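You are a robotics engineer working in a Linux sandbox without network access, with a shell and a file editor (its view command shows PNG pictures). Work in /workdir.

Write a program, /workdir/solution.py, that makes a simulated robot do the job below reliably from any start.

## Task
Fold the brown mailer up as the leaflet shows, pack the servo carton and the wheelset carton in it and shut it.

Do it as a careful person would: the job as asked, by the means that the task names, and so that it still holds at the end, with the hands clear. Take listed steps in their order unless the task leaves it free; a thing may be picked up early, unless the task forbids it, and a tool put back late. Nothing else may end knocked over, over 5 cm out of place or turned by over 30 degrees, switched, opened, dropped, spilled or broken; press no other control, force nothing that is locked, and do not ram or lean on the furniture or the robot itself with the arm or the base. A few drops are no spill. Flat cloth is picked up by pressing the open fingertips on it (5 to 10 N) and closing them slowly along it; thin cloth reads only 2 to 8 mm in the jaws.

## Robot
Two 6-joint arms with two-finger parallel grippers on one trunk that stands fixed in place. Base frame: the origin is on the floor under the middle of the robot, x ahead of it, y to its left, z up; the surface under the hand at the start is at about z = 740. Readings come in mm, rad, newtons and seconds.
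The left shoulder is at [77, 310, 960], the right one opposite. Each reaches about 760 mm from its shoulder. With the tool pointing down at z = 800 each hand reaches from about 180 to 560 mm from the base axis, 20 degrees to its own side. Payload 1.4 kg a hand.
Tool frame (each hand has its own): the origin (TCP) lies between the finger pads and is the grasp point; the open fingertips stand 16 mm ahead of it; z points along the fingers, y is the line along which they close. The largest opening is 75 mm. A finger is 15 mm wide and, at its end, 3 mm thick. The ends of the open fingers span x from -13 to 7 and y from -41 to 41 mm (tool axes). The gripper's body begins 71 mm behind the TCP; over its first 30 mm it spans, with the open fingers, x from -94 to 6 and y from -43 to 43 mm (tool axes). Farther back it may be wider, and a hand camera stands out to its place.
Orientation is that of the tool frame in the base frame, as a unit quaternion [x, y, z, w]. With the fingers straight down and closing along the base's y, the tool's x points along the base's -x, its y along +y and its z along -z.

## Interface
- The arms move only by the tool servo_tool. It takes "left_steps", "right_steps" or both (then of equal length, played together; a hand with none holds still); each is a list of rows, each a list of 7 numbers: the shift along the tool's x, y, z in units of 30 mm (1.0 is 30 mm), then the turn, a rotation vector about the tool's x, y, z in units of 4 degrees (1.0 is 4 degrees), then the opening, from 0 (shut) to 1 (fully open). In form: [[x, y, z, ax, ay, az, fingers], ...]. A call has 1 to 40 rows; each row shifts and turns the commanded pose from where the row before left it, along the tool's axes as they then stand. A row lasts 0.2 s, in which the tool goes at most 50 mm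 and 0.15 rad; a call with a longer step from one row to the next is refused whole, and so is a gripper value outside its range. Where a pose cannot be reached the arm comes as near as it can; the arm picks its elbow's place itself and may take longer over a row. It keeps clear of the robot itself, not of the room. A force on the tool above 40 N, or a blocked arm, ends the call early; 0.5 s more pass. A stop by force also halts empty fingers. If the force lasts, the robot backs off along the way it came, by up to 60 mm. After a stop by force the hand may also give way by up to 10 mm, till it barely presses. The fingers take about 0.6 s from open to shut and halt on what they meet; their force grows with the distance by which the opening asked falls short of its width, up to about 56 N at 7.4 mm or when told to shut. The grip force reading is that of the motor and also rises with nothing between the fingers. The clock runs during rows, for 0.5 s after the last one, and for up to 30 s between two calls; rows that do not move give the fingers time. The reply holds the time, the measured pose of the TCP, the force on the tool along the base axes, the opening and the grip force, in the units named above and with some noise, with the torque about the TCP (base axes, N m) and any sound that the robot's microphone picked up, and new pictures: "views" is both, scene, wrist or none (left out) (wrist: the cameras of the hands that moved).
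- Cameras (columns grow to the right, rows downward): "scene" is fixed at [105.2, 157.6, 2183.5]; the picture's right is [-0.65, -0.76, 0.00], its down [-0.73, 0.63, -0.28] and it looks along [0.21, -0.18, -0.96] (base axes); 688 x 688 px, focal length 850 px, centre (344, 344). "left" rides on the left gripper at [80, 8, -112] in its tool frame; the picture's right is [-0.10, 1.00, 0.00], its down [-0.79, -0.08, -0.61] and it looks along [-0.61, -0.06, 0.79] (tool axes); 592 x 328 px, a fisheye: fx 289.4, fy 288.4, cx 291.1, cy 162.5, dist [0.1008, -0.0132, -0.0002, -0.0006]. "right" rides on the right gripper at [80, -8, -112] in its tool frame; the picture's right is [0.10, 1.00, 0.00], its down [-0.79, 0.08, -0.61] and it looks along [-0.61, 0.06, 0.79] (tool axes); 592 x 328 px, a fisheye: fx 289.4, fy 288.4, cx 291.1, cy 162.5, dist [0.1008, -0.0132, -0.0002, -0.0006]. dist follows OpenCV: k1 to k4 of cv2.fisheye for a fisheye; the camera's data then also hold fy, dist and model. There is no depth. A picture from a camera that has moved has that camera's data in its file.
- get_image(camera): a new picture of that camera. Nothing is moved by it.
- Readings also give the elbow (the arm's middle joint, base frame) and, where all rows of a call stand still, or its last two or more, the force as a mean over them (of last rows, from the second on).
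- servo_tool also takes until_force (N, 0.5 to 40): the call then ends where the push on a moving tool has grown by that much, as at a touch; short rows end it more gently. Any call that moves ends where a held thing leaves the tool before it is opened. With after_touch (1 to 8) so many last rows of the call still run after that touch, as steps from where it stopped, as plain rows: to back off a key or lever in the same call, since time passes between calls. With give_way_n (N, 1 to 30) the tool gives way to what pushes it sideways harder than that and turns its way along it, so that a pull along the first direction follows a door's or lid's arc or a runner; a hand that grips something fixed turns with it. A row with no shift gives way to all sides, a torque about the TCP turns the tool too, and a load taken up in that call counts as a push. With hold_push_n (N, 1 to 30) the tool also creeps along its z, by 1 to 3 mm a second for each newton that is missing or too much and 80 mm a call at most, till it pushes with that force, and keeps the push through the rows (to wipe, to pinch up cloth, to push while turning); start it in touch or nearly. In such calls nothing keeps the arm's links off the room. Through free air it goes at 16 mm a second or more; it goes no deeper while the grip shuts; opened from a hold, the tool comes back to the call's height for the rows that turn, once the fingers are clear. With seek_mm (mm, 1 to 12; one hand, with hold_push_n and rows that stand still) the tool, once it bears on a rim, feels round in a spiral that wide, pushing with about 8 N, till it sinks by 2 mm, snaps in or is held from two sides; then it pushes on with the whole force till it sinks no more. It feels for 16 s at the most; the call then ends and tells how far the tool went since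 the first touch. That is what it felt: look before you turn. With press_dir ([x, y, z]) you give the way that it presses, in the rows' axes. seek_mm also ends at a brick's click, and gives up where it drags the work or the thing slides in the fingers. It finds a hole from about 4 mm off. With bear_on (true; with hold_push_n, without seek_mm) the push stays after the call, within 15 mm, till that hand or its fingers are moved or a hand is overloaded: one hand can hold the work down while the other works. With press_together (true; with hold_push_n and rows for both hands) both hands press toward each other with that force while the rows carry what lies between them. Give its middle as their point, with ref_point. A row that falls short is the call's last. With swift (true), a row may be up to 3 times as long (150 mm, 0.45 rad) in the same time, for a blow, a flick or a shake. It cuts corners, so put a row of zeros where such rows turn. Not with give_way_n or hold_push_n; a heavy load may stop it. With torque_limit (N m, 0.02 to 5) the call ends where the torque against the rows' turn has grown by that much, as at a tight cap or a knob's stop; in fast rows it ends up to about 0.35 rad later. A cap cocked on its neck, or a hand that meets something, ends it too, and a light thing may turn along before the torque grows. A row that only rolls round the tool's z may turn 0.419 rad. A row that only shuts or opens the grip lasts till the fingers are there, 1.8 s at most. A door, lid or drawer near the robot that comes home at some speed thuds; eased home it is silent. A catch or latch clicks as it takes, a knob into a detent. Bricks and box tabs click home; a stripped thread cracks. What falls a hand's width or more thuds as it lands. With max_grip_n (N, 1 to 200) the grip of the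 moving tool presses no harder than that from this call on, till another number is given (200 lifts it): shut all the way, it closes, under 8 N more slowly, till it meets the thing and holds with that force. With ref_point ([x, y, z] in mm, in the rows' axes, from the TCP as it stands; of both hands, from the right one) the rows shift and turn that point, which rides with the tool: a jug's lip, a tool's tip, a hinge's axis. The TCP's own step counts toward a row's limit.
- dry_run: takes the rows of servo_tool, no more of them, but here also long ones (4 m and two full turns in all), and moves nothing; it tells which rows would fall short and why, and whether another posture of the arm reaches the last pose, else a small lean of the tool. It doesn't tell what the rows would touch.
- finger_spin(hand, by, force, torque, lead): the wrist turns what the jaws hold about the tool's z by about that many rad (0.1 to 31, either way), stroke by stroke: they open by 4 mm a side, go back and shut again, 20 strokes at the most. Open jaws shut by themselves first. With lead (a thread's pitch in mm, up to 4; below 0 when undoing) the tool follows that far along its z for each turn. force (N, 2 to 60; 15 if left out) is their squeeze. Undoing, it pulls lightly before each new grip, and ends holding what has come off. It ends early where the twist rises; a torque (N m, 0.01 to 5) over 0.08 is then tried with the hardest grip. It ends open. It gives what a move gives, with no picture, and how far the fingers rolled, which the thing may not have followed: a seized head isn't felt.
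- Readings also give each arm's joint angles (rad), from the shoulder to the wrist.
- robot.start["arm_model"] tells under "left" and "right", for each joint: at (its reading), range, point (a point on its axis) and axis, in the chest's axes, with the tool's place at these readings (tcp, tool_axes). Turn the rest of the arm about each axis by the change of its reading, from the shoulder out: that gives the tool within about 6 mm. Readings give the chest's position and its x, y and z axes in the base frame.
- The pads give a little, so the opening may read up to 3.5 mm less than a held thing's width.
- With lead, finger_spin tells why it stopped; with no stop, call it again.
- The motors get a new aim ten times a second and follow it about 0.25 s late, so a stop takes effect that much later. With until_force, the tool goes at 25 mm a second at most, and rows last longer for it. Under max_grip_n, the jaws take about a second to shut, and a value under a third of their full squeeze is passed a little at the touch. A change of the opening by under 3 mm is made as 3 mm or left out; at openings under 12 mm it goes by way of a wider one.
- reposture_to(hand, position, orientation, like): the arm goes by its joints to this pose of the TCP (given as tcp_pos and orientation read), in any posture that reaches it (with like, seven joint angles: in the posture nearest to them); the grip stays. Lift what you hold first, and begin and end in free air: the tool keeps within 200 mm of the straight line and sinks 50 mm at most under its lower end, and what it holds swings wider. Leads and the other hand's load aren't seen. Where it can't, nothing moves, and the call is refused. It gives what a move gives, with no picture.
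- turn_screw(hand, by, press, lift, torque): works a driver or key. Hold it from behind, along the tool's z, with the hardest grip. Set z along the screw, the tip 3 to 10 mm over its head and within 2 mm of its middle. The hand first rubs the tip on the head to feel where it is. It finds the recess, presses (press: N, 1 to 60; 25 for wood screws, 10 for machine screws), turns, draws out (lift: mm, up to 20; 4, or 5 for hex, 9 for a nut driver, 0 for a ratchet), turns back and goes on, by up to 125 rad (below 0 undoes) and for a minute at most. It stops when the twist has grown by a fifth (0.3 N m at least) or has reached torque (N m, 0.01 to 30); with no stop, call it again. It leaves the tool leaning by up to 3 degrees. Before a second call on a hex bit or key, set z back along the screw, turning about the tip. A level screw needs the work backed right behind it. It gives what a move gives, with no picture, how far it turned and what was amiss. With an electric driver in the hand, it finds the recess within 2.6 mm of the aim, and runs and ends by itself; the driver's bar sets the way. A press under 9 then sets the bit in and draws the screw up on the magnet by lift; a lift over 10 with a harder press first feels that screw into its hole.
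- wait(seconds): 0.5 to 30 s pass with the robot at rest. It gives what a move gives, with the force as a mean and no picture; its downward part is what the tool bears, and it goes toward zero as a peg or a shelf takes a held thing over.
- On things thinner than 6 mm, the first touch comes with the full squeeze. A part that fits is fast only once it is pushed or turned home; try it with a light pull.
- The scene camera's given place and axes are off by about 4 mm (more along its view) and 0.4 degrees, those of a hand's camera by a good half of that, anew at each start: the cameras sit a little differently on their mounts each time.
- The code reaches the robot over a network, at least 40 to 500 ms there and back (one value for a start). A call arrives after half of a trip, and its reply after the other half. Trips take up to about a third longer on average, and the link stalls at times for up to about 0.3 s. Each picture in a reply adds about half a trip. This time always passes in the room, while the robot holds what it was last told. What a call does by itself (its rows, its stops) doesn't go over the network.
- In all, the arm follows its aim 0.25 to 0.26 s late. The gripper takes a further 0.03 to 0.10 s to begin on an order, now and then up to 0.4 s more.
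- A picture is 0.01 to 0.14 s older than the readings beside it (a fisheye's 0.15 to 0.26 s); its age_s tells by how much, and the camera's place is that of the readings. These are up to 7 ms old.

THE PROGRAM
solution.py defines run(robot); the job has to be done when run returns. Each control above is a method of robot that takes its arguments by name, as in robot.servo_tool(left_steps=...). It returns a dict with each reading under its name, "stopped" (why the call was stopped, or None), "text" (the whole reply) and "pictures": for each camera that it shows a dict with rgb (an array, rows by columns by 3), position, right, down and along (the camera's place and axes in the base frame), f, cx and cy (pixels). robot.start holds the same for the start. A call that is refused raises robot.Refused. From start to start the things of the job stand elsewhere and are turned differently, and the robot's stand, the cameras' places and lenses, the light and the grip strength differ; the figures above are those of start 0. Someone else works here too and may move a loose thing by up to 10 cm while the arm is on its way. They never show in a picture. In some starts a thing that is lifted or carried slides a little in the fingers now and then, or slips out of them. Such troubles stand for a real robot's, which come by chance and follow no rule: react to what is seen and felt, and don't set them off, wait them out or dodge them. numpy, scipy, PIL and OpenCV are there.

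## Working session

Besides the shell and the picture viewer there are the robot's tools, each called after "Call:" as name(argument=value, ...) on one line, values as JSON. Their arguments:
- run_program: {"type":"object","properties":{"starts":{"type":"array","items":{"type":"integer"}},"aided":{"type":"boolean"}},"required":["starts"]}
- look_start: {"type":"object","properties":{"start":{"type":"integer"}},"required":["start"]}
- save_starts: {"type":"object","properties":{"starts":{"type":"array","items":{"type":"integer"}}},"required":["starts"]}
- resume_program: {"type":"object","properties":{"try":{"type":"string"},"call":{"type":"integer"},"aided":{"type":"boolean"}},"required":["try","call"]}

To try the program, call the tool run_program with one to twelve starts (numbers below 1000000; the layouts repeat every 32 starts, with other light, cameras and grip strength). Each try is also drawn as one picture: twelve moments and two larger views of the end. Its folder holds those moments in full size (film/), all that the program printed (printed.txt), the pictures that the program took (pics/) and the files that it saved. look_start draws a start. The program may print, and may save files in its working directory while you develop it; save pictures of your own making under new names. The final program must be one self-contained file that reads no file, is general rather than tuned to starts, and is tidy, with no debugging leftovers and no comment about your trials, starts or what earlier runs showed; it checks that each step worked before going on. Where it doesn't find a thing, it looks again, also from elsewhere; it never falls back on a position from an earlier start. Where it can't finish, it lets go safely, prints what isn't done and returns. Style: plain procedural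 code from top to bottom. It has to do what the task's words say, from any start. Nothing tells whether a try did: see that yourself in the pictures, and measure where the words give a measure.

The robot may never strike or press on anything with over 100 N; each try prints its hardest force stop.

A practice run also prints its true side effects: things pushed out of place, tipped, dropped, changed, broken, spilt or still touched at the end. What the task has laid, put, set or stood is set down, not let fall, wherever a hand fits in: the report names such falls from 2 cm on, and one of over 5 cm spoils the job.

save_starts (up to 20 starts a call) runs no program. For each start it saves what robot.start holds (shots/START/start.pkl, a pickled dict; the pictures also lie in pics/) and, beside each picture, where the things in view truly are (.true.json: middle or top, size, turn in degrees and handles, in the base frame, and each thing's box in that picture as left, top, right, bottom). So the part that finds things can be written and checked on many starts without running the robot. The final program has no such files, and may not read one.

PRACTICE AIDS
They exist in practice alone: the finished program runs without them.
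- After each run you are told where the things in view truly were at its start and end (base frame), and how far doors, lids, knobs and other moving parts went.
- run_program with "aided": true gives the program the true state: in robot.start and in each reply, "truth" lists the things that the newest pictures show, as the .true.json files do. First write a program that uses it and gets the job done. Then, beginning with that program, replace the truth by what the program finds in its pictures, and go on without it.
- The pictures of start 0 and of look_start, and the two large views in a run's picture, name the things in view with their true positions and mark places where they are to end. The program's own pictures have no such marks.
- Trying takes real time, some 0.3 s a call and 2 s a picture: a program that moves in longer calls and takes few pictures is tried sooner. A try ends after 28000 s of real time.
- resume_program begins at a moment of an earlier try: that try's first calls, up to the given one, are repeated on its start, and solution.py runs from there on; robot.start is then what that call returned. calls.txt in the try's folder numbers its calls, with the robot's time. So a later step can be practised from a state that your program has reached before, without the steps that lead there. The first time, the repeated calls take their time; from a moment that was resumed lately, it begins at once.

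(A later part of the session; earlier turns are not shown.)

```bash
cd /workdir && sed -n 1,480p steps.py
```

```text
from sight import *

CARD = 3.0
WORK = vec(417, 0, 0)                               # the box's pose for folding its sides and lid


class Stop(Exception):
    """The job cannot go on."""


def note(tag, hand=None, finger=0):
    rb = STATE['robot']
    miss = STATE.pop('miss', 0)
    more = (hand[0], where(hand, finger), 'f', __import__('dev').force(hand)) if hand else ()
    say(rb.n, round(STATE['reply']['t']), tag, *more, *(('MISS', miss) if miss > .5 else ()))


# ---------------------------------------------------------------- the mailer's frame

def at(hand, ahead, out, up):
    """A place in the mailer's frame; out runs to the hand's own side."""
    origin, axes = frame(STATE['pose'])
    return origin + axes @ vec(ahead, SIDE[hand] * out, up)


def way(hand, place, angles, grip=0.0, finger=0, push=(0, 0, 0)):
    """A waypoint for the outer (1) or inner (-1) fingertip, or for their middle (0).

    The tool is leant to its camera's side, tilted outward, and twisted so that the camera swings outward."""
    (tilt, lean, twist), s = angles, SIDE[hand]
    R = rz(STATE['pose'][2] - s * twist) @ rx(-s * tilt) @ ry(-lean) @ DOWN
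    return at(hand, *place) - R[:, 1] * s * finger * 37.5 * grip, R, grip, at(hand, *push) - at(hand, 0, 0, 0)


def where(hand, finger=0):
    """A fingertip's place as (ahead, out, up)."""
    origin, axes = frame(STATE['pose'])
    p, R = true_pose(hand, joints(hand))
    p = p + R[:, 1] * SIDE[hand] * finger * STATE['reply'][hand + '_width'] / 2
    return axes.T @ (p - origin) * vec(1, SIDE[hand], 1)


def on_arc(hand, crease, degrees, radius, angles, across=0, along=0, grip=0.0, finger=0, off=4):
    """A waypoint behind a panel that stands at an angle, pushing across it and along it toward its crease."""
    point, flat, up = np.array(crease, float)
    c, s = np.cos(np.radians(degrees)), np.sin(np.radians(degrees))
    radial, normal = c * flat + s * up, c * up - s * flat
    return way(hand, point + radius * radial - off * normal, angles, grip, finger, across * normal - along * radial)


def polar(hand, crease, finger=0):
    """A fingertip's angle about a crease and its distance from it."""
    point, flat, up = np.array(crease, float)
    d = where(hand, finger) - point
    return np.degrees(np.arctan2(d @ up, d @ flat)), np.hypot(d @ up, d @ flat)


def expect(folds, spread=0):
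    """Notes the angles that creases should have now, and how far they may be off."""
    STATE['folds'].update(folds)
    STATE['loose'] = {name: s for name, s in {**STATE['loose'], **dict.fromkeys(folds, spread)}.items() if s}


def look(*failures, camera='scene'):
    """Finds the mailer again; tells whether it is folded as expected rather than in one of these other ways."""
    view, = snap(camera)
    cases = [(STATE['folds'], STATE['loose'])]
    cases += [({**STATE['folds'], **failure}, {**STATE['loose'], **dict.fromkeys(failure, 12)}) for failure in failures]
    fits = [fit_mailer(view, STATE['pose'], *case) for case in cases]
    if min(fit['wrong'] for fit in fits) > 120:
        for k, (folds, loose) in enumerate(cases):
            rough = search_mailer(view, folds, STATE['pose'][2] + np.arange(-48, 49, 4))
            starts = [STATE['pose'] + change for change in ((10, 0, 0), (-10, 0, 0), (0, 10, 4), (0, -10, -4))]
            starts += [rough] * int(np.linalg.norm((rough - STATE['pose'])[:2]) < 180)
            fits[k] = min([fit_mailer(view, start, folds, loose) for start in starts] + [fits[k]], key=lambda fit: fit['cost'] + fit['wrong'])
    best = int(np.argmin([fit['cost'] + fit['wrong'] + 120 * (k > 0) for k, fit in enumerate(fits)]))
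    STATE.update(pose=fits[best]['pose'], folds=fits[best]['folds'], loose=cases[best][1])
    say(STATE['robot'].n, 'look', STATE['pose'], 'err', STATE['pose'] - STATE['robot'].pose(), 'cost', round(fits[best]['cost']), 'wrong', fits[best]['wrong'], [round(f['cost'] + f['wrong'] - fits[0]['cost'] - fits[0]['wrong']) for f in fits[1:]], ' '.join('%s=%.0f' % (''.join(w[0] for w in n.split()), STATE['folds'][n]) for n in STATE['loose']), '|', STATE['robot'].angles())
    if np.abs((STATE['pose'] - WORK)[:2] / [190, 300]).max() > 1:
        raise Stop('the mailer has got out of reach')
    return best == 0


def park(*hands):
    play({hand: swing(hand, vec(140, 535 * SIDE[hand], 930), DOWN, 1) for hand in hands})
    for hand in hands:
        regain(hand)


def aside(hand):
    move(hand, way(hand, (-70, 200, 130), (30, 15, 20)), speed=250)
    regain(hand)


def grasp(hand, waypoint, newtons):
    """Shuts the fingers at a waypoint and waits till they bear; gives their opening."""
    reply = move(hand, waypoint, rest=5, max_grip_n=newtons)
    for _ in range(3):
        if reply[hand + '_grip_force'] < newtons / 3:
            reply = play({hand: stay(hand)}, rest=2)
    return reply[hand + '_width']


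def release(*hands):
    """Ends the hands' pushes where their fingertips have got to, and lifts them."""
    for hand in hands:
        ARM[hand].update(goal=joints(hand), trim=np.zeros(6))
    play({hand: trace(hand, [goal(hand), (goal(hand)[0] + [0, 0, 40], goal(hand)[1])]) for hand in hands})


# ---------------------------------------------------------------- getting ready

def survey():
    """Finds the flat blank; pictures of it from several postures give the arms' true geometry."""
    for attempt in range(4):
        view, = snap('scene')
        STATE.update(edge=find_table_edge(view), views=[])
        pose = STATE['pose'] = fit_mailer(view, search_mailer(view, {}, range(0, 360, 4)), {}, {})['pose']
        add_view('scene', view['picture'], pose)
        for hand, s in SIDE.items():
            for yaw, head, tilt, distance in ((-40, 0, 0, 260), (-130, -40, 25, 230), (-20, -130, 35, 220), (60, -40, 30, 230), (-70, 30, 35, 240)):
                R = rz(head * s) @ ry(-tilt) @ rz((yaw - head) * s) @ DOWN
                p = vec(min(pose[0] + 20, 430), pose[1] + 20 * s, TABLE + distance - 130 + 15 * attempt) + R @ vec(-30, 0, 0)
                reply = play({hand: swing(hand, p, R)}, rest=2, views='wrist')
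                add_view(hand, reply['pictures'][hand], pose)
            park(hand)
        look()
        cameras = [view['name'] for view in STATE['views']]
        if np.abs(STATE['pose'] - pose).max() < 3 and 'scene' in cameras and all(cameras.count(hand) >= 3 for hand in SIDE):
            STATE['pose'] = calibrate(pose)
            say('cal', STATE['pose'], STATE['edge'], [round(float(v['misfit']), 1) for v in STATE['views']])
            return
    raise Stop('the flat mailer was not found')


def drag(target):
    """Slides the flat blank toward a pose under a fingertip of each hand."""
    start, down = STATE['pose'], vec(0, 0, -5)
    angle = wrap(target[2] - start[2])
    angle = np.clip(1.4 * angle + np.clip(3 * angle, -9, 9), -60, 60)
    axes = {hand: rz(-50 * s) @ ry(-30) @ DOWN for hand, s in SIDE.items()}
    spots = {hand: [vec(*(start + (target - start) * k)[:2], TABLE + 4) + rz(angle * (k - .5)) @ vec(-10, 85 * s, 0)
                    for k in np.linspace(0, 1, 6)] for hand, s in SIDE.items()}
    if min(tip(hand)[2] for hand in SIDE) > TABLE + 100:
        play({hand: swing(hand, spots[hand][0] + [0, 0, 60], axes[hand], 0) for hand in SIDE}, rest=0)
        if look() and np.abs(STATE['pose'] - start).max() > 8:
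            return
    play({hand: trace(hand, [(spots[hand][0] + [0, 0, 18], axes[hand])]) for hand in SIDE}, rest=0)
    play({hand: trace(hand, [(spots[hand][0], axes[hand])], 40) for hand in SIDE}, rest=0)
    play({hand: trace(hand, [(spots[hand][0], axes[hand], 0, down)]) for hand in SIDE}, rest=0)
    shift = {hand: tip(hand) - spots[hand][0] for hand in SIDE}
    rows = int(max(np.linalg.norm(spots[hand][1] - spots[hand][0]) for hand in SIDE) / 14) + 1
    paths = {hand: [] for hand in SIDE}
    for hand in SIDE:
        for a, b in zip(spots[hand], spots[hand][1:]):
            pull = 3 * (b - a) / (np.linalg.norm(b - a) + .5)
            paths[hand] += [(solve_joints(hand, a + (b - a) * k / rows, axes[hand], ARM[hand]['goal'])[0], 0, down + pull)
                            for k in range(1, rows + 1)]
    play(paths)
    for _ in range(2):
        short = {hand: (spots[hand][-1] + shift[hand] - tip(hand)) * [1, 1, 0] for hand in SIDE}
        if max(np.linalg.norm(v) for v in short.values()) < 4:
            break
        play({hand: trace(hand, [(goal(hand)[0] + np.clip(short[hand], -20, 20), axes[hand], 0, ARM[hand]['push'])], 60)
              for hand in SIDE})
    release(*SIDE)
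    STATE['pose'] = vec(*target[:2], start[2] + angle * .6)
    look()


def lay_out(hand):
    """Brings the blank before the robot, with its front wall toward this hand."""
    target = vec(388, 40 * SIDE[hand], -74 * SIDE[hand])
    for _ in range(8):
        drag(target)
        if abs(wrap(STATE['pose'][2] - target[2])) < 6 and np.linalg.norm((STATE['pose'] - target)[:2]) < 18:
            play({hand: trace(hand, [(goal(hand)[0] + [0, 60 * s, 50], goal(hand)[1])]) for hand, s in SIDE.items()})
            return
    raise Stop('the flat mailer could not be slid into reach')


# ---------------------------------------------------------------- front and back wall

def hold(hand, ahead, out, angles, grip, newtons):
    """Pins the card to the table with the fingertips; spread, they also keep it from turning."""
    move(hand, way(hand, (ahead, out, 22), angles, grip), rest=0)
    move(hand, way(hand, (ahead, out, 4), angles, grip), speed=40, rest=0)
    move(hand, way(hand, (ahead, out, 4), angles, grip, push=(0, 0, -newtons)), speed=80)
    note('hold', hand)


def slip_under(hand, start, end, angles):
    """Slides the shut fingertips under a raised edge, clear of the table, on which they would jam."""
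    move(hand, way(hand, np.add(start, (0, 0, 22)), angles), way(hand, np.add(start, (0, 0, 4)), angles), rest=0)
    move(hand, way(hand, np.add(start, np.subtract(end, start) * .15), angles), speed=40)
    settle(hand, within=2, tries=2)
    note('before', hand)
    move(hand, way(hand, end, angles), speed=60)
    note('under', hand)


def peel(hand, crease, radius, twist, preload, stages):
    """Lifts a flat edge by the friction of one pad, far enough to leave it raised; tells whether the pad held."""
    point, flat, up = np.array(crease, float)
    grip, edge = .4, point + radius * flat
    move(hand, way(hand, edge + 8 * flat + 16 * up, (12, 0, twist), grip, 1), rest=0)
    move(hand, way(hand, edge + 8 * flat - 3 * up, (12, 0, twist), grip, 1, -5 * up), speed=30)
    low = where(hand, 1)[2] * up
    move(hand, way(hand, edge - flat + low - up, (12, 0, twist), grip, 1, -2 * flat - 5 * up),
         way(hand, edge - flat + low - 2 * up, (12, 0, twist), grip, 1, -preload * flat - 5 * up),
         way(hand, edge - flat + low - 2 * up, (12, 0, twist), grip, 1, -preload * flat - 2.5 * up), speed=40, rest=2)
    note('edge', hand, 1)
    crease, held = (point + low, flat, up), []
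    for stage in stages:
        move(hand, *[on_arc(hand, crease, a, radius - 2 - .3 * max(a - 10, 0), (max(min(12 + a, 22) - a, -14), 0, twist),
                            min(a / 8, 1.2), preload, grip, 1, 0) for a in stage], speed=100, rest=0)
        held.append(polar(hand, crease, 1)[1] > radius - 25 - .7 * (stage[-1] - 16))
        note('peel %d polar %.0f %.0f' % (stage[-1], *polar(hand, crease, 1)), hand, 1)
        if not held[-1]:
            break
    a = stage[-1]
    move(hand, *[on_arc(hand, crease, a - d, radius + r, (max(22 - a + d, -14), 0, twist), 0, 0, grip, 1, 0)
                 for d, r in ((3, 0), (10, 8), (16, 28))])
    return all(held)


def raise_front_half(hand):
    """Peels the front edge up while the other hand pins the back wall, which leaves both creases a little bent."""
    other, pin = OTHER[hand], (25, 8, 90)
    for _ in range(4):
        play({other: swing(other, *way(other, (80, -26, 70), pin)[:3]),
              hand: swing(hand, *way(hand, (-128, 26, 70), (12, 0, -90), .4, 1)[:3])}, rest=0)
        hold(other, 80, -26, pin, 0, 14)
        look()
        if peel(hand, ((54, 26, 0), (-1, 0, 0), (0, 0, 1)), 173, -90, 8, ((2, 5, 10, 16, 22, 28), (33, 38, 43))):
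            expect({'back wall': 8}, 4)
            return
        release(other)
        look()
    raise Stop('the front wall could not be lifted off the table')


def fold_front_wall(hand):
    """Gets a fingertip under the front wall and bends it far enough over to stay upright."""
    other, pin, low = OTHER[hand], (35, 10, 90), (53, 3, -98)
    crease = (-54, 26, 1.5), (-1, 0, 0), (0, 0, 1)
    for _ in range(3):
        if STATE['folds'].get('front wall', 0) < 25:
            raise_front_half(hand)
        slip_under(hand, (-145, 26, 8), (-108, 26, 8), low)
        release(other)
        move(other, way(other, (10, -26, 50), pin))
        hold(other, 0, -26, pin, 0, 14)
        move(hand, *[on_arc(hand, crease, a, max(45, 58 - a / 5), (min(53, 75 - a / 3.2), 3, -98), 4 + 2 * (a > 140), 1)
                     for a in (25, 40, 55, 70, 85, 100, 115, 130, 146)], speed=70)
        note('push polar %.0f %.0f' % polar(hand, crease), hand)
        STATE['robot'].wait(seconds=8)
        move(hand, *[on_arc(hand, crease, a, 48, (35, 0, -90)) for a in (120, 100, 70)], way(hand, (-150, 26, 90), (35, 0, -90)))
        expect({'front wall': 81}, 4)
        if look({'front wall': 10}, {'front wall': 45}):
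            return
        release(other)
    raise Stop('the front wall does not stay up')


def fold_back_wall(hand):
    """Pins the far side flap with the other hand and bends the back wall over by its lid."""
    other, pin, low = OTHER[hand], (0, 39, 9), (52, 15, 74)
    crease = (54, 0, 1.5), (1, 0, 0), (0, 0, 1)
    for attempt in range(3):
        move(other, way(other, (-110, 120, 100), (15, 20, -45), .75), way(other, (-22, 197, 70), pin, .65), rest=0)
        hold(other, -22, 197, pin, .65, 14)
        if not attempt:
            release(hand)
            move(hand, way(hand, (150, 0, 90), (35, 10, 85)), speed=200, rest=0)
        move(hand, way(hand, (305, 0, 70), low), speed=200, rest=0)
        look()
        slip_under(hand, (308, 0, 11), (250, 0, 11), low)
        move(hand, *[on_arc(hand, crease, a, np.interp(a, (60, 130), (192, 150)),
                            low + np.clip((a - 70) / 70, 0, 1) * vec(-14, -5, 14), 1.3 + (a > 140))
                     for a in (10, 25, 40, 55, 70, 85, 100, 115, 130, 140, 148)])
        note('push polar %.0f %.0f' % polar(hand, crease), hand)
        STATE['robot'].wait(seconds=8)
        move(hand, *[on_arc(hand, crease, a, 152, (45, 10, 80)) for a in (130, 110, 90, 70)])
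        release(other)
        move(other, way(other, (-90, 150, 110), (10, 15, -45), .5), speed=200, rest=0)
        park(hand)
        expect({'back wall': 78}, 8)
        expect({'lid': 4})
        if look({'back wall': 8}, {'back wall': 40}):
            return
    raise Stop('the back wall does not stay up')


# ---------------------------------------------------------------- holding the box

def on_front_wall(hand, out, twist, lean, up=46, grip=0.0, push=0, wall=None):
    """A waypoint that takes the front wall by its faces."""
    slant = 90 - (wall or STATE['folds']['front wall'])
    return way(hand, (-53.5 - up * np.tan(np.radians(slant)), out, up), (-slant * np.sign(twist), lean, twist), grip, 0, (0, 0, -push))


def pinch(hand, *hold):
    """Takes the standing front wall."""
    STATE['hold'] = hold
    for _ in range(4):
        move(hand, on_front_wall(hand, *hold, 92, .5), speed=200, rest=0)
        move(hand, on_front_wall(hand, *hold, 46, .5), rest=0)
        settle(hand)
        width = grasp(hand, on_front_wall(hand, *hold), 30)
        note('pinched %.1f' % width, hand)
        if 1 < width < 5:
            return
        let_go(hand)
    raise Stop('the front wall could not be gripped')


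def unpinch(hand):
    """Ends a hand's push, opens it where it has got to and lifts it over the walls."""
    if ARM[hand]['push'].any():
        move(hand, goal(hand))
    ARM[hand].update(goal=joints(hand), trim=np.zeros(6))
    p, R = goal(hand)
    move(hand, (p, R), (p, R, .5), rest=2)
    move(hand, (vec(p[0], p[1], max(p[2], TABLE + 100)), R), rest=0)


def carry(hand, target):
    """Slides the mailer to a pose by its front wall."""
    start, path = STATE['pose'], []
    for k in np.linspace(0, 1, 5)[1:]:
        STATE['pose'] = start + k * (target - start)
        path.append(on_front_wall(hand, *STATE['hold']))
    move(hand, *path, speed=90)
    settle(hand)


def bear_down(hand):
    """Sets the gripped front wall upright and pins the mailer by it."""
    move(hand, on_front_wall(hand, *STATE['hold'], push=8, wall=90))
    expect({'front wall': 90})
    look()


def take_hold(hand, slide=True):
    """Grips the front wall near the hand's own end, slides the mailer back into place and pins it."""
    move(hand, way(hand, (-60, 170, 120), (20, 20, 30), .5), on_front_wall(hand, 105, 90, 34, 95, .5), speed=200, rest=0)
    pinch(hand, 50, 90, 34)
    if slide and np.abs((STATE['pose'] - WORK) / [6, 8, 3]).max() > 1:
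        carry(hand, WORK)
    bear_down(hand)


def on_back_ear(hand, wall, out, grip=0.0, back=0, push=0):
    """A waypoint that takes the back ear by its faces, for an angle of the back wall."""
    c, s = np.cos(np.radians(wall)), np.sin(np.radians(wall))
    up, inward = 38 + .8 * back, 25 + .3 * back
    return way(hand, (54 + up * c - inward * s, out, 1.5 + up * s + inward * c), (0, wall - 42, 0), grip, 0, (0, 0, -push))


def hold_back_ear(hand):
    """Pins the mailer by a back ear."""
    for _ in range(4):
        wall = STATE['folds']['back wall']
        move(hand, on_back_ear(hand, wall, 87, .5, 60), speed=160, rest=0)
        move(hand, on_back_ear(hand, wall, 87, .5), rest=0)
        settle(hand)
        width = grasp(hand, on_back_ear(hand, wall, 86), 30)
        note('ear pinched %.1f' % width, hand)
        if 1 < width < 5:
            move(hand, on_back_ear(hand, 86, 85), on_back_ear(hand, 86, 85, push=7), speed=50)
            expect({'back wall': 83}, 3)
            look()
            return
        let_go(hand)
    raise Stop('the back ear could not be gripped')


def right_back_wall(hand):
    """Pushes the gripped ear down till the back wall stands upright."""
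    move(hand, on_back_ear(hand, 94, 85, push=14), speed=50, rest=3)
    note('righted', hand)
    expect({'back wall': 90}, 2)


def let_go(hand):
    unpinch(hand)
    aside(hand)
    if not STATE['latched']:
        expect({'front wall': 82})
    look()


def turn_square(hand):
    """Turns the mailer till its front wall faces the robot, and leaves the other hand holding it."""
    other, s = OTHER[hand], SIDE[hand]
    expect({'front wall': 82})
    pinch(hand, 0, -90, 0)
    carry(hand, vec(410, 50 * s, -22 * s))
    unpinch(hand)
    park(hand)
    look()
    for _ in range(3):
        play({other: swing(other, *on_front_wall(other, 24, 90, 34, 120, .6)[:3])}, rest=0)
        pinch(other, 24, 90, 34)
        carry(other, WORK)
        bear_down(other)
        if np.abs((STATE['pose'] - WORK) / [15, 15, 5]).max() < 1:
            return
        let_go(other)
    raise Stop('the mailer could not be turned square')


# ---------------------------------------------------------------- ears and side walls

def swing_flap(hand, crease, course, entry, off, exit, newtons, inward=6):
    """Comes in behind a standing flap from the side and pushes it round its crease; tells whether it got round.

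    The course gives radius, tilt, lean and twist for angles of the flap. Stage by stage, the fingertip makes up
    for what it has trailed and for what the holding hand has given way."""
    def setting(degrees):
        return [np.interp(degrees, list(course), column) for column in np.transpose(list(course.values()))]

    def stage(degrees, force=0, off=6):
        radius, *angles = setting(degrees)
        return on_arc(hand, crease, degrees, radius, angles, force, off=off)

    def give(p):
        now, axes_now = true_pose(other, joints(other))
        return now + axes_now @ axes.T @ (p - start) - p

    other, top = OTHER[hand], max(course)
    p, R = stage(0, off=off)[:2]
    move(hand, (p + at(hand, 0, entry, 0) - at(hand, 0, 0, 0), R, 0), speed=160, rest=0)
    move(hand, stage(0, off=off), stage(0, off=min(off - 4, 15)), rest=0)
    settle(hand, within=3, tries=2)
    start, axes = true_pose(other, joints(other))
    flat, up = (at(hand, *direction) - at(hand, 0, 0, 0) for direction in crease[1:])
    hinge, lead, degrees, lag = np.cross(flat, up), np.zeros(3), 0, 0
    for _ in range(14):
        degrees = min(degrees + np.clip(32 - lag, 2, top / 7.9), top)
        p, R, grip, push = stage(degrees, min(newtons, degrees / 6))
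        flap = turn(hinge * np.radians(degrees)) @ np.transpose([flat, up, hinge])
        move(hand, (p + give(p) + flap @ lead, R, grip, push), speed=70)
        short = (p + give(p) - tip(hand)) @ flap
        lag = np.degrees(np.arctan2(short[1], setting(degrees)[0] - short[0]))
        lead = np.clip(lead + .7 * short, (-inward, -16, -8), (10, 16, 8))
        note('%d polar %.0f %.0f short %s lag %.0f lead %s give %s' % (degrees, *polar(hand, crease), short, lag, lead, give(p) @ flap))
        if degrees == top:
            break
    move(hand, (p + give(p) + flap @ lead, R, grip, push), rest=30)
    note('flap polar %.0f %.0f' % polar(hand, crease), hand)
    swept = degrees == top and np.abs((p + give(p) - tip(hand)) @ flap).max() < 15 and np.linalg.norm(give(p)) < 20
    move(hand, stage(degrees - 25), stage(min(degrees - 30, 80), off=10), (at(hand, *exit), stage(60)[1]))
    return swept


def behind_wing(hand, degrees, out=117):
    """A waypoint with the shut fingertips behind the lid's wing, for an angle of the back wall."""
    return on_arc(hand, ((54, out, 1.5), (1, 0, 0), (0, 0, 1)), degrees, 123, (58, 12 + max(80 - degrees, 0) / 4, -3))


def push_back_wall(hand):
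    """Pushes the lid from behind, at its wing, till the back wall stands upright."""
    start = min(STATE['folds']['back wall'] - 14, 55)
    move(hand, behind_wing(hand, start, 165), behind_wing(hand, start), speed=160, rest=0)
    move(hand, *[behind_wing(hand, degrees) for degrees in (65, 80, 99)], speed=80)
    note('nudged', hand)


def leave_back_wall(hand):
    move(hand, behind_wing(hand, 78), speed=30, rest=0)
    move(hand, behind_wing(hand, 74, 170))
    expect({'back wall': 81}, 6)


def fold_ears(hand):
    """Swings both ears of the hand's side in."""
    front, back = hand + ' front ear', hand + ' back ear'
    swing_flap(hand, ((-54, 85, 24), (0, 1, 0), (1, 0, 0)),
```

```bash
cd /workdir && sed -n 480,1000p steps.py
```

```text
    swing_flap(hand, ((-54, 85, 24), (0, 1, 0), (1, 0, 0)),
               {0: (36, 48, 11, -16), 90: (36, 55, 5, -15), 150: (36, 57, 2, -8)}, 60, 18, (-32, 170, 40), 2)
    expect({front: 85})
    for _ in range(3):
        if STATE['folds']['back wall'] < 72:
            push_back_wall(hand)
            leave_back_wall(hand)
        slope = np.tan(np.radians(90 - STATE['folds']['back wall']))
        swing_flap(hand, ((54 + 22 * slope, 85, 22), (0, 1, 0), (-1, 0, 0)),
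                   {0: (35, 50, 8, 0), 40: (35, 54, -3, -10), 90: (35, 58, -8, -22), 155: (35, 58, -8, -42)},
                   45, 14 + 35 * slope, (35, 170, 40), 2)
        if not STATE['latched']:
            push_back_wall(hand)
            leave_back_wall(hand)
        aside(hand)
        expect({back: 85})
        if look({back: 0}):
            return
    raise Stop(f'the {back} does not stay in')


def ease_lid(hand):
    """Pushes the lid a little back, out of the side flap's way."""
    angles = (20, 48, 0)
    move(hand, way(hand, (10, 60, 145), angles), speed=200, rest=0)
    move(hand, way(hand, (76, 60, 145), angles, push=(2, 0, 0)), speed=70, rest=3)
    note('eased', hand)
    move(hand, way(hand, (10, 90, 145), angles), rest=0)
    expect({'lid': -2}, 5)


def straddle(hand, ahead, outer, inner, lean, inward, down):
    """A waypoint with the outer and the inner fingertip at two places (out, up) on either side of the side wall."""
    d = vec(*outer) - inner
    return way(hand, (ahead, *outer), (np.degrees(np.arctan2(-d[1], d[0])), lean, 0), np.linalg.norm(d) / 75, 1, (0, -inward, -down))


LOOSE, LIGHT, FIRM = vec(13.5, 8.2, 4.5) / 75       # openings for the side wall
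PALM = vec(3, 0, -75)


def on_side_wall(hand, lean, grip=0.0, push=0, tilt=0):
    """A waypoint astride the side wall, low down."""
    return way(hand, (27, 85 - tilt / 2, 12), (tilt, lean, 0), grip, 0, (0, 0, -push))


def squeeze(hand, newtons):
    width = move(hand, on_side_wall(hand, 39), speed=40, rest=7, max_grip_n=newtons)[hand + '_width']
    note('squeezed %d: %.1f gf %.1f' % (newtons, width, STATE['reply'][hand + '_grip_force']), hand)
    return width


def raise_side(hand):
    """Stands the outer wall up and spreads the fingers, one behind it and one behind the inner wall."""
    crease, low = ((0, 88, 1.5), (0, 1, 0), (0, 0, 1)), (53, 10, 0)
    if STATE['folds'].get(hand + ' outer wall', 0) > 25:
        move(hand, way(hand, (0, 230, 120), low), way(hand, (0, 200, 30), low), speed=160, rest=0)
        move(hand, *[on_arc(hand, crease, a, 55, low, 2) for a in (25, 45, 60, 75)], speed=70)
        return
    for _ in range(4):
        move(hand, way(hand, (0, 235, 60), (12, 0, 0), .4, 1), speed=200, rest=0)
        look()
        if peel(hand, ((0, 88, 0), (0, 1, 0), (0, 0, 1)), 136, 0, 7, ((2, 5, 10, 16), (22, 28))):
            break
    look()
    slip_under(hand, (0, 248, 7), (0, 202, 8), low)
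    move(hand, *[on_arc(hand, crease, a, min(105, 145 - a / 2), low, 1.5) for a in (15, 30, 45, 60, 75, 88)], speed=90)
    note('up polar %.0f %.0f' % polar(hand, crease), hand)
    move(hand, straddle(hand, 0, (125, 56), (90, 103), 10, 1.5, 0), speed=30, max_grip_n=200)


def roll_side(hand):
    """Rolls the inner wall over the ears and squeezes it up to them; tells whether the fingers then hold the whole wall."""
    for stage in ((0, (104, 55), (66, 104), 15, 2, 0), (0, (93, 48), (50, 92), 24, 3, 1), (5, (91, 48), (42, 66), 33, 3, 3),
                  (15, (91, 34), (50, 36), 35, 2, 3), (27, (93, 18), (62, 18), 39, 0, 1)):
        move(hand, straddle(hand, *stage), speed=50, max_grip_n=200)
        note('roll %s' % where(hand, -1), hand, 1)
    return 7 < close_side(hand) < 16


def close_side(hand):
    """Squeezes the side wall; its inner edge catches on the base and comes free each time the grip is eased."""
    for _ in range(6):
        width = squeeze(hand, 35)
        if width < 11.5:
            break
        move(hand, on_side_wall(hand, 39, (width + 7) / 75), speed=40, rest=3)
    return width


def clicks():
    return str(STATE['heard']).count('click')


def palm_on_side(hand, tilt):
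    """Slides the loose fingers down the side wall till the palm lies on its top."""
    move(hand, on_side_wall(hand, 41, LOOSE), on_side_wall(hand, 45, LOOSE, 0, tilt), speed=40, rest=2, max_grip_n=200)
    ARM[hand]['bearing'] = PALM
    move(hand, on_side_wall(hand, 49, LOOSE, 6, tilt), speed=40, rest=2)
    note('slid', hand)


def press_home(hand, tilt):
    """Bears on the wall's top with the palm, in a light grip: a firm one would push the tabs past their slots."""
    ARM[hand]['bearing'] = PALM
    for newtons in (8, 14, 20, 26, 2, 14, 26):
        move(hand, on_side_wall(hand, 49, LIGHT, newtons, tilt), speed=40, rest=3)
        note('palm %d w %.1f gf %.1f lean %.1f F %.0f' % (newtons, STATE['reply'][hand + '_width'], STATE['reply'][hand + '_grip_force'], np.degrees(np.arccos(-true_pose(hand, joints(hand))[1][2, 2])), STATE['reply'][hand + '_contact_force'][2]), hand)
        if clicks() >= 2 and newtons >= 20:
            break
    move(hand, on_side_wall(hand, 46, LIGHT, 4), rest=0)
    move(hand, on_side_wall(hand, 45, FIRM), rest=3)
    ARM[hand]['bearing'] = TIP
    return clicks() >= 2


def lock_side(hand):
    """Presses the tabs home. The ears let the wall's top down only if front and back wall stand nearly upright,
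    so for the first side the other hand may have to right the back wall, which the grip on its ear then keeps so."""
    other = OTHER[hand]
    for tilt in (2.5, 4, 0):
        palm_on_side(hand, tilt)
        if press_home(hand, tilt):
            return
        if not STATE['latched']:
            let_go(other)
            hold_back_ear(other)
            move(hand, on_side_wall(hand, 40, LOOSE), speed=40, rest=2)
            right_back_wall(other)
            palm_on_side(hand, tilt)
            locked = press_home(hand, tilt)
            let_go(other)
            take_hold(other, slide=False)
            if locked or press_home(hand, tilt / 2):
                return


def fold_side(hand):
    """Folds the side wall of the hand's side and locks its tabs in the base."""
    other, walls = OTHER[hand], [hand + ' outer wall', hand + ' wall top', hand + ' inner wall']
    for _ in range(5):
        STATE['heard'] = []
        take_hold(other)
        if STATE['folds'].get(walls[0], 0) < 25:
            fold_ears(hand)
        if STATE['latched']:
            ease_lid(hand)
        raise_side(hand)
        rolled = roll_side(hand)
        expect(dict.fromkeys(walls + [hand + ' front ear', hand + ' back ear'], 90))
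        if rolled:
            lock_side(hand)
        unpinch(hand)
        aside(hand)
        unpinch(other)
        aside(other)
        if look(*(dict(zip(walls, angles)) for angles in ((0, 10, 5), (50, 25, 5), (55, 50, 60)))) and clicks():
            STATE['latched'] = True
            expect({'back wall': 89, 'front wall': 90})
            return
    raise Stop(f'the {hand} side wall does not lock')


# ---------------------------------------------------------------- cartons

def locate(name):
    """Looks for a carton from above and, failing that, from both hands in several places."""
    for spot in (None, (280, 430), (300, 250), (420, 300), (200, 330)):
        if spot:
            play({hand: swing(hand, vec(spot[0], spot[1] * s, 1020), DOWN, 1) for hand, s in SIDE.items()}, rest=2)
        found = find_carton(name, snap('scene')) or find_carton(name, snap(*SIDE))
        if found:
            return found
    raise Stop(f'the {name} is nowhere to be seen')


def over_carton(hand, pose, leans, height):
    """A waypoint across a carton's width: the one that suits the arm best and keeps its camera off the robot."""
    def strain(R):
        q, miss = solve_joints(hand, p, R)
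        nearest = p[0] + min(R[0] @ corner for corner in ((106, 0, -130), (-96, 0, -110)))
        return miss + abs(q[5]) + abs(q[3]) + max(195 - nearest, 0) / 5

    p = vec(pose[0], pose[1], TABLE + height)
    return p, min((rz(pose[2] + half) @ ry(-lean) @ DOWN for half in (0, 180) for lean in leans), key=strain)


def take(name, leans, found=None):
    """Grips a carton where a close look shows it; gives the hand and the carton's size as it lies, or None."""
    for attempt in range(5):
        pose, size = found or locate(name)
        hand = 'left' if pose[1] > 0 else 'right'
        p, R = over_carton(hand, pose, leans, size[2] - 12)
        play({hand: swing(hand, p + [0, 0, 50] - 25 * R[:, 2] + 25 * R[:, 0] * [1, 1, 0], R, 1)}, rest=2)
        found = find_carton(name, snap(hand)) or attempt % 2 and (pose, size)
        note('hover %s %s' % (pose, found and found[0]))
        if found and np.linalg.norm((found[0] - pose)[:2]) < 25 and abs(wrap(found[0][2] - pose[2], 180)) < 20:
            p, R = vec(*found[0][:2], p[2]), rz(wrap(found[0][2] - pose[2], 180)) @ R
            move(hand, (p + [0, 0, 30], R), (p, R), speed=100, rest=0)
            settle(hand, within=2, tries=1)
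            width = grasp(hand, (p, R, 0), 10)
            note('took %.1f %.1f' % (width, STATE['reply'][hand + '_grip_force']))
            if abs(width - size[1] + 1) < 5:
                return hand, size
            move(hand, (p, R, 1), (p + [0, 0, 90], R), rest=0)
            break
        if not found or found[0][1] * SIDE[hand] <= 0:
            park(hand)
    park(hand)
    return None


def put_down(hand, size, p, R):
    """Lowers the carton to its place and lets go; tells whether it was still in the hand."""
    move(hand, (p + [0, 0, 12], R), speed=100, rest=0)
    width = move(hand, (p - [0, 0, 2], R), speed=30)[hand + '_width']
    note('put %.1f' % width, hand)
    move(hand, (p - [0, 0, 2], R, (size[1] + 9) / 75), rest=2)
    move(hand, (p + [0, 0, 95], R), speed=100, rest=0)
    return width > size[1] - 6


def set_aside(name):
    """Takes a carton out of the way of the blank's flaps; gives how it then lies."""
    for _ in range(6):
        taken = take(name, (20, 0))
        if taken:
            hand, size = taken
            (p, R), spot = goal(hand), vec(400, 400 * SIDE[hand], 0)
            there = vec(*spot[:2], p[2])
            axes = rz(-np.degrees(np.arctan2(-R[0, 1], R[1, 1]))) @ R
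            move(hand, (p + [0, 0, 25], R), speed=60, rest=0)
            move(hand, (there + [0, 0, 25], axes), rest=0)
            done = put_down(hand, size, there, axes)
            park(hand)
            if done:
                return spot, size
    raise Stop(f'the {name} does not stay in the fingers')


def shows_inside(name, camera):
    """Whether a new picture shows a carton's top within the box's walls."""
    (view,), (origin, axes) = snap(camera), frame(STATE['pose'])
    eye = view['camera'][0]
    share = 1 - (CARD + CARTONS[name][2]) / (eye[2] - TABLE)
    middles = [(eye[:2] + (patch.mean(0) - eye[:2]) * share - origin[:2]) @ axes[:2, :2] for patch in carton_patches(view, name)]
    say('packed', camera, middles)
    return any(abs(ahead) < 54 and abs(out) < 80 for ahead, out in middles)


def is_packed(name, hand):
    """Looks into the box from above and, failing that, with the hand's camera."""
    look()
    if shows_inside(name, 'scene') and not STATE.get('test'):
        return True
    play({hand: swing(hand, *way(hand, (-32, 75, 170), (0, 0, 90), 1)[:3])}, rest=3)
    inside = shows_inside(name, hand)
    park(hand)
    return inside


def pack(name, found):
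    """Lays a carton into its half of the box."""
    for _ in range(4):
        taken = take(name, (32,), found)
        if taken:
            hand, size = taken
            p, R = goal(hand)
            move(hand, (p + [0, 0, 25], R), speed=60)
            look()
            there, axes = way(hand, (3, 27, CARD + size[2] - 12), (0, 32, 0))[:2]
            move(hand, (at(hand, 0, 230, 35), axes), (at(hand, 0, 150, 95), axes), (there + [0, 0, 85], axes), rest=0)
            settle(hand, within=2, tries=1)
            put_down(hand, size, there, axes)
            aside(hand)
            park(hand)
            if is_packed(name, hand):
                return
        found = set_aside(name)
    raise Stop(f'the {name} is not in the box')


# ---------------------------------------------------------------- lid

def fold_wing(hand, top=163):
    """Bends the lid's wing far enough over to stay square; short of that, it would land on the side wall."""
    other, wing = OTHER[hand], hand + ' lid wing'
    play({hand: swing(hand, *way(hand, (-70, 200, 130), (30, 15, 20))[:3]) for hand in SIDE}, rest=0)
    take_hold(other)
    for _ in range(4):
        if STATE['folds']['lid'] > 5:
            ease_lid(hand)
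            aside(hand)
        swept = swing_flap(hand, ((54, 77, 110), (0, 1, 0), (-1, 0, 0)),
                           {0: (35, 55, 8, 0), 60: (37, 57, -2, -14), top: (37, 60, -2, -38)}, 45, 22, (20, 180, 125), 2.5)
        aside(hand)
        expect({wing: 90})
        if look({wing: 10}) and swept:
            let_go(other)
            return
    raise Stop(f'the {wing} does not stay in')


def fold_tuck(hand):
    """Bends the tuck flap over, while the other hand clamps the lid across its flat wing."""
    other, clamp = OTHER[hand], (3, 68, 90)
    crease = (53, -5, 171), (0, 0, 1), (-1, 0, 0)
    course = {0: (48, 55, 5, 0), 18: (48, 54, 5, 3), 53: (44, 50, 8, 20), 88: (40, 27, 27, 58), 116: (40, 3, 33, 83)}
    for _ in range(4):
        move(other, way(other, (50, 175, 166), clamp, .95), speed=200, rest=0)
        move(other, way(other, (50, 57, 118), clamp, .95), speed=80, rest=0)
        settle(other, within=2, tries=2)
        width = grasp(other, way(other, (55, 57, 118), clamp), 45)
        note('clamped %.1f' % width, other)
        swept = False
        if 1 < width < 5:
            move(other, way(other, (55, 57, 118), clamp, push=(-1, 0, -6)))
            swept = swing_flap(hand, crease, course, 150, 32, (20, 170, 220), 4, inward=0)
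            move(other, way(other, (55, 57, 118), clamp))
        move(other, (*goal(other), .8), rest=2)
        move(other, way(other, (50, 175, 166), clamp, .8), rest=0)
        aside(other)
        aside(hand)
        expect({'tuck flap': 65})
        if look({'tuck flap': 10}) and swept:
            return
    raise Stop('the tuck flap does not stay bent')


def on_lid(lid, radius, tuck=None, off=3):
    """A place (ahead, up) on the lid's outer face, or on the tuck flap's."""
    def along(degrees):
        return vec(-np.sin(np.radians(degrees)), np.cos(np.radians(degrees)))

    if tuck is None:
        return vec(54, 66.5) + radius * along(lid) + off * along(lid - 90)
    return vec(54, 66.5) + 104.5 * along(lid) + radius * along(lid + tuck) + off * along(lid + tuck - 90)


def fork(hand, rear, front, ahead=0, down=0):
    """A waypoint with the fingertips at two places (ahead, up), one behind the other."""
    d = rear - front
    angles = np.degrees(np.arctan2(-d[1], d[0])), 25, 90
    return way(hand, (rear[0], -5, rear[1]), angles, np.linalg.norm(d) / 75, 1, (ahead, 0, -down))


def pin_side(hand):
    """Pins the box by the top of a side wall, clear of the lid and its wing."""
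    angles = (42, 8, 0)
    move(hand, way(hand, (0, 130, 110), angles), way(hand, (0, 82.5, 80), angles), rest=0)
    settle(hand)
    move(hand, way(hand, (0, 82.5, 69), angles), speed=30, rest=0)
    move(hand, way(hand, (0, 82.5, 69), angles, push=(0, -1, -18)), speed=60)
    note('pinned', hand)


def tip_lid(hand):
    """Bends the lid forward from behind, so that it stays leaning over the box; tells whether its wings went in."""
    angles = (-14, 33, 90)
    move(hand, way(hand, (70, 110, 215), angles), way(hand, (86, -15, 210), angles), speed=160, rest=0)
    move(hand, way(hand, (84, -15, 155), angles), speed=70, rest=0)
    for lid in (15, 35, 55):
        ahead, up = on_lid(lid, 88, off=5)
        move(hand, way(hand, (ahead, -15, up), angles, push=(-1.5, 0, 0)), speed=70)
        note('lid %d %s pin %s' % (lid, STATE['robot'].pose(), where(OTHER[hand])), hand)
    went = where(hand)[2] < 138
    move(hand, way(hand, (45, -15, 160), angles), way(hand, (40, -10, 200), angles), speed=70, rest=0)
    move(hand, way(hand, (20, 170, 200), angles), speed=200)
    expect({'lid': 24 if went else 7}, 8)
    look()
    return went


def tuck_in(hand, bend):
    """With one fingertip on the lid and one on the tuck flap, steers the flap in behind the front wall.

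    The less the flap is bent on the way, the better it holds the lid. The hand makes up for what it has trailed."""
    start, lead = STATE['folds']['lid'] - 1, np.zeros(3)
    front = on_lid(start, 34, 47)
    move(hand, fork(hand, front + (62, 42), front + (0, 34)), speed=160, rest=0, max_grip_n=200)
    move(hand, fork(hand, front + (62, 0), front), speed=70)
    settle(hand, within=2, tries=2)
    note('astride', hand, -1)
    for lid, tuck, gap, ahead in ((start + 2, 85, 10, 1), (start / 2 + 23, 100, 5, 1.5), (44, 107, 3, 2), (45, bend - 5, 3, 2),
                                  (48, bend, 3, 2.5), (56, bend, 3, 3), (64, bend - 7, 3, 3), (67, 98, 3, 0)):
        p, R, grip, push = fork(hand, on_lid(lid, 72, off=gap), on_lid(lid, 34 if ahead else 28, tuck, 2), ahead, 3)
        move(hand, (p + lead, R, grip, push), speed=40)
        lead = np.clip(lead + (.3 if gap > 3 else .7) * (p - tip(hand)) * [1, 0, 1], -15, 15)
        note('fork %d %d w %.0f/%.0f short %s lead %s %s' % (lid, tuck, STATE['reply'][hand + '_width'], grip * 75, p - tip(hand), lead, STATE['robot'].pose()), hand, -1)
        if np.linalg.norm(p - tip(hand)) > 22:
            return False
    return True


def press_lid(hand):
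    """Presses the lid home with the rear fingertip; the other one stays clear of the flap."""
    if where(hand)[2] > 150:
        move(hand, fork(hand, vec(-14, 130), vec(-84, 125)), rest=0)
    for lid, up, newtons in ((71, 84, 2), (80, 85, 3), (90, 84, 4), (90, 84, 8)):
        move(hand, fork(hand, on_lid(lid, 74), vec(-86, up), down=newtons), speed=40)
        note('down %d' % lid, hand, 1)
    play({hand: stay(hand)}, rest=30)
    note('pressed', hand, 1)


def is_shut(hand):
    """Checks from above and from the side that the lid is down with its flaps inside."""
    STATE['loose'] = {}
    expect({'lid': 90, 'tuck flap': 90, 'left lid wing': 90, 'right lid wing': 90})
    from_above = look({'lid': 60}, {'lid': 20}, {'tuck flap': 70})
    play({hand: swing(hand, *way(hand, (0, 160, 170), (0, 8, 90), 1)[:3])}, rest=3)
    from_side = look({'lid': 75}, {'lid': 50}, {'lid': 20}, camera=hand)
    park(hand)
    return from_above and from_side


def shut_lid(hand):
    other = OTHER[hand]
    for bend in (117, 122, 125, 128, 128):
        look()
        play({other: swing(other, *way(other, (-20, 200, 130), (42, 8, 0))[:3]),
              hand: swing(hand, *way(hand, (20, 200, 200), (-14, 33, 90))[:3])}, rest=0)
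        pin_side(other)
        look()
        wings_in = STATE['folds']['lid'] > 16 or tip_lid(hand)
        if wings_in and (STATE['folds']['lid'] > 68 or tuck_in(hand, bend)):
            press_lid(hand)
        if tip(hand)[2] < TABLE + 180:
            move(hand, goal(hand), (goal(hand)[0] + [0, 0, 8], goal(hand)[1], .95), (goal(hand)[0] + [-10, 0, 70], goal(hand)[1]), speed=50)
        note('shut', hand)
        release(other)
        aside(other)
        park(*SIDE)
        if not wings_in:
            look()
            for side in SIDE:
                fold_wing(side, 172)
            park(*SIDE)
        elif is_shut(hand):
            return
    raise Stop('the lid does not stay shut')


# ---------------------------------------------------------------- the job

def fold_walls():
    """Makes an open box of the flat blank."""
    look()
    first = 'left' if STATE['pose'][2] < 0 else 'right'
    second = OTHER[first]
    lay_out(first)
    fold_front_wall(first)
    fold_back_wall(second)
    turn_square(first)
    play({first: swing(first, *way(first, (-70, 200, 110), (48, 11, -16))[:3])}, rest=0)
    fold_ears(first)
    let_go(second)
    STATE['robot'].watch = STATE['test'] = True  # dev
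    fold_side(second)
    fold_side(first)
    park(*SIDE)


def fold_lid_flaps():
    expect({'left lid wing': 3, 'right lid wing': 3, 'lid': 0}, 6)
    look()
    fold_wing('left')
    fold_tuck('left')
    fold_wing('right')
    park(*SIDE)


def withdraw():
    """Lets go of whatever the hands hold and takes them clear."""
    for hand in SIDE:
        if tip(hand)[2] < TABLE + 170:
            unpinch(hand)
            aside(hand)
    park(*SIDE)


def run(robot):
    set_up(robot)
    undone = ['the mailer is not folded up', *(f'the {name} is not packed' for name in CARTONS), 'the lid is not shut']
    try:
        park(*SIDE)
        survey()
        lying = {name: set_aside(name) for name in CARTONS}
        fold_walls()
        undone.pop(0)
        for name in CARTONS:
            pack(name, lying[name])
            undone.pop(0)
        fold_lid_flaps()
        shut_lid('right')
        print('Done: the mailer is folded, packed and shut.')
    except (Stop, robot.Refused) as reason:
        say('STOP', reason)
        print(f'Stopped, because {reason}. Not done: {"; ".join(undone)}.')
        withdraw()
```

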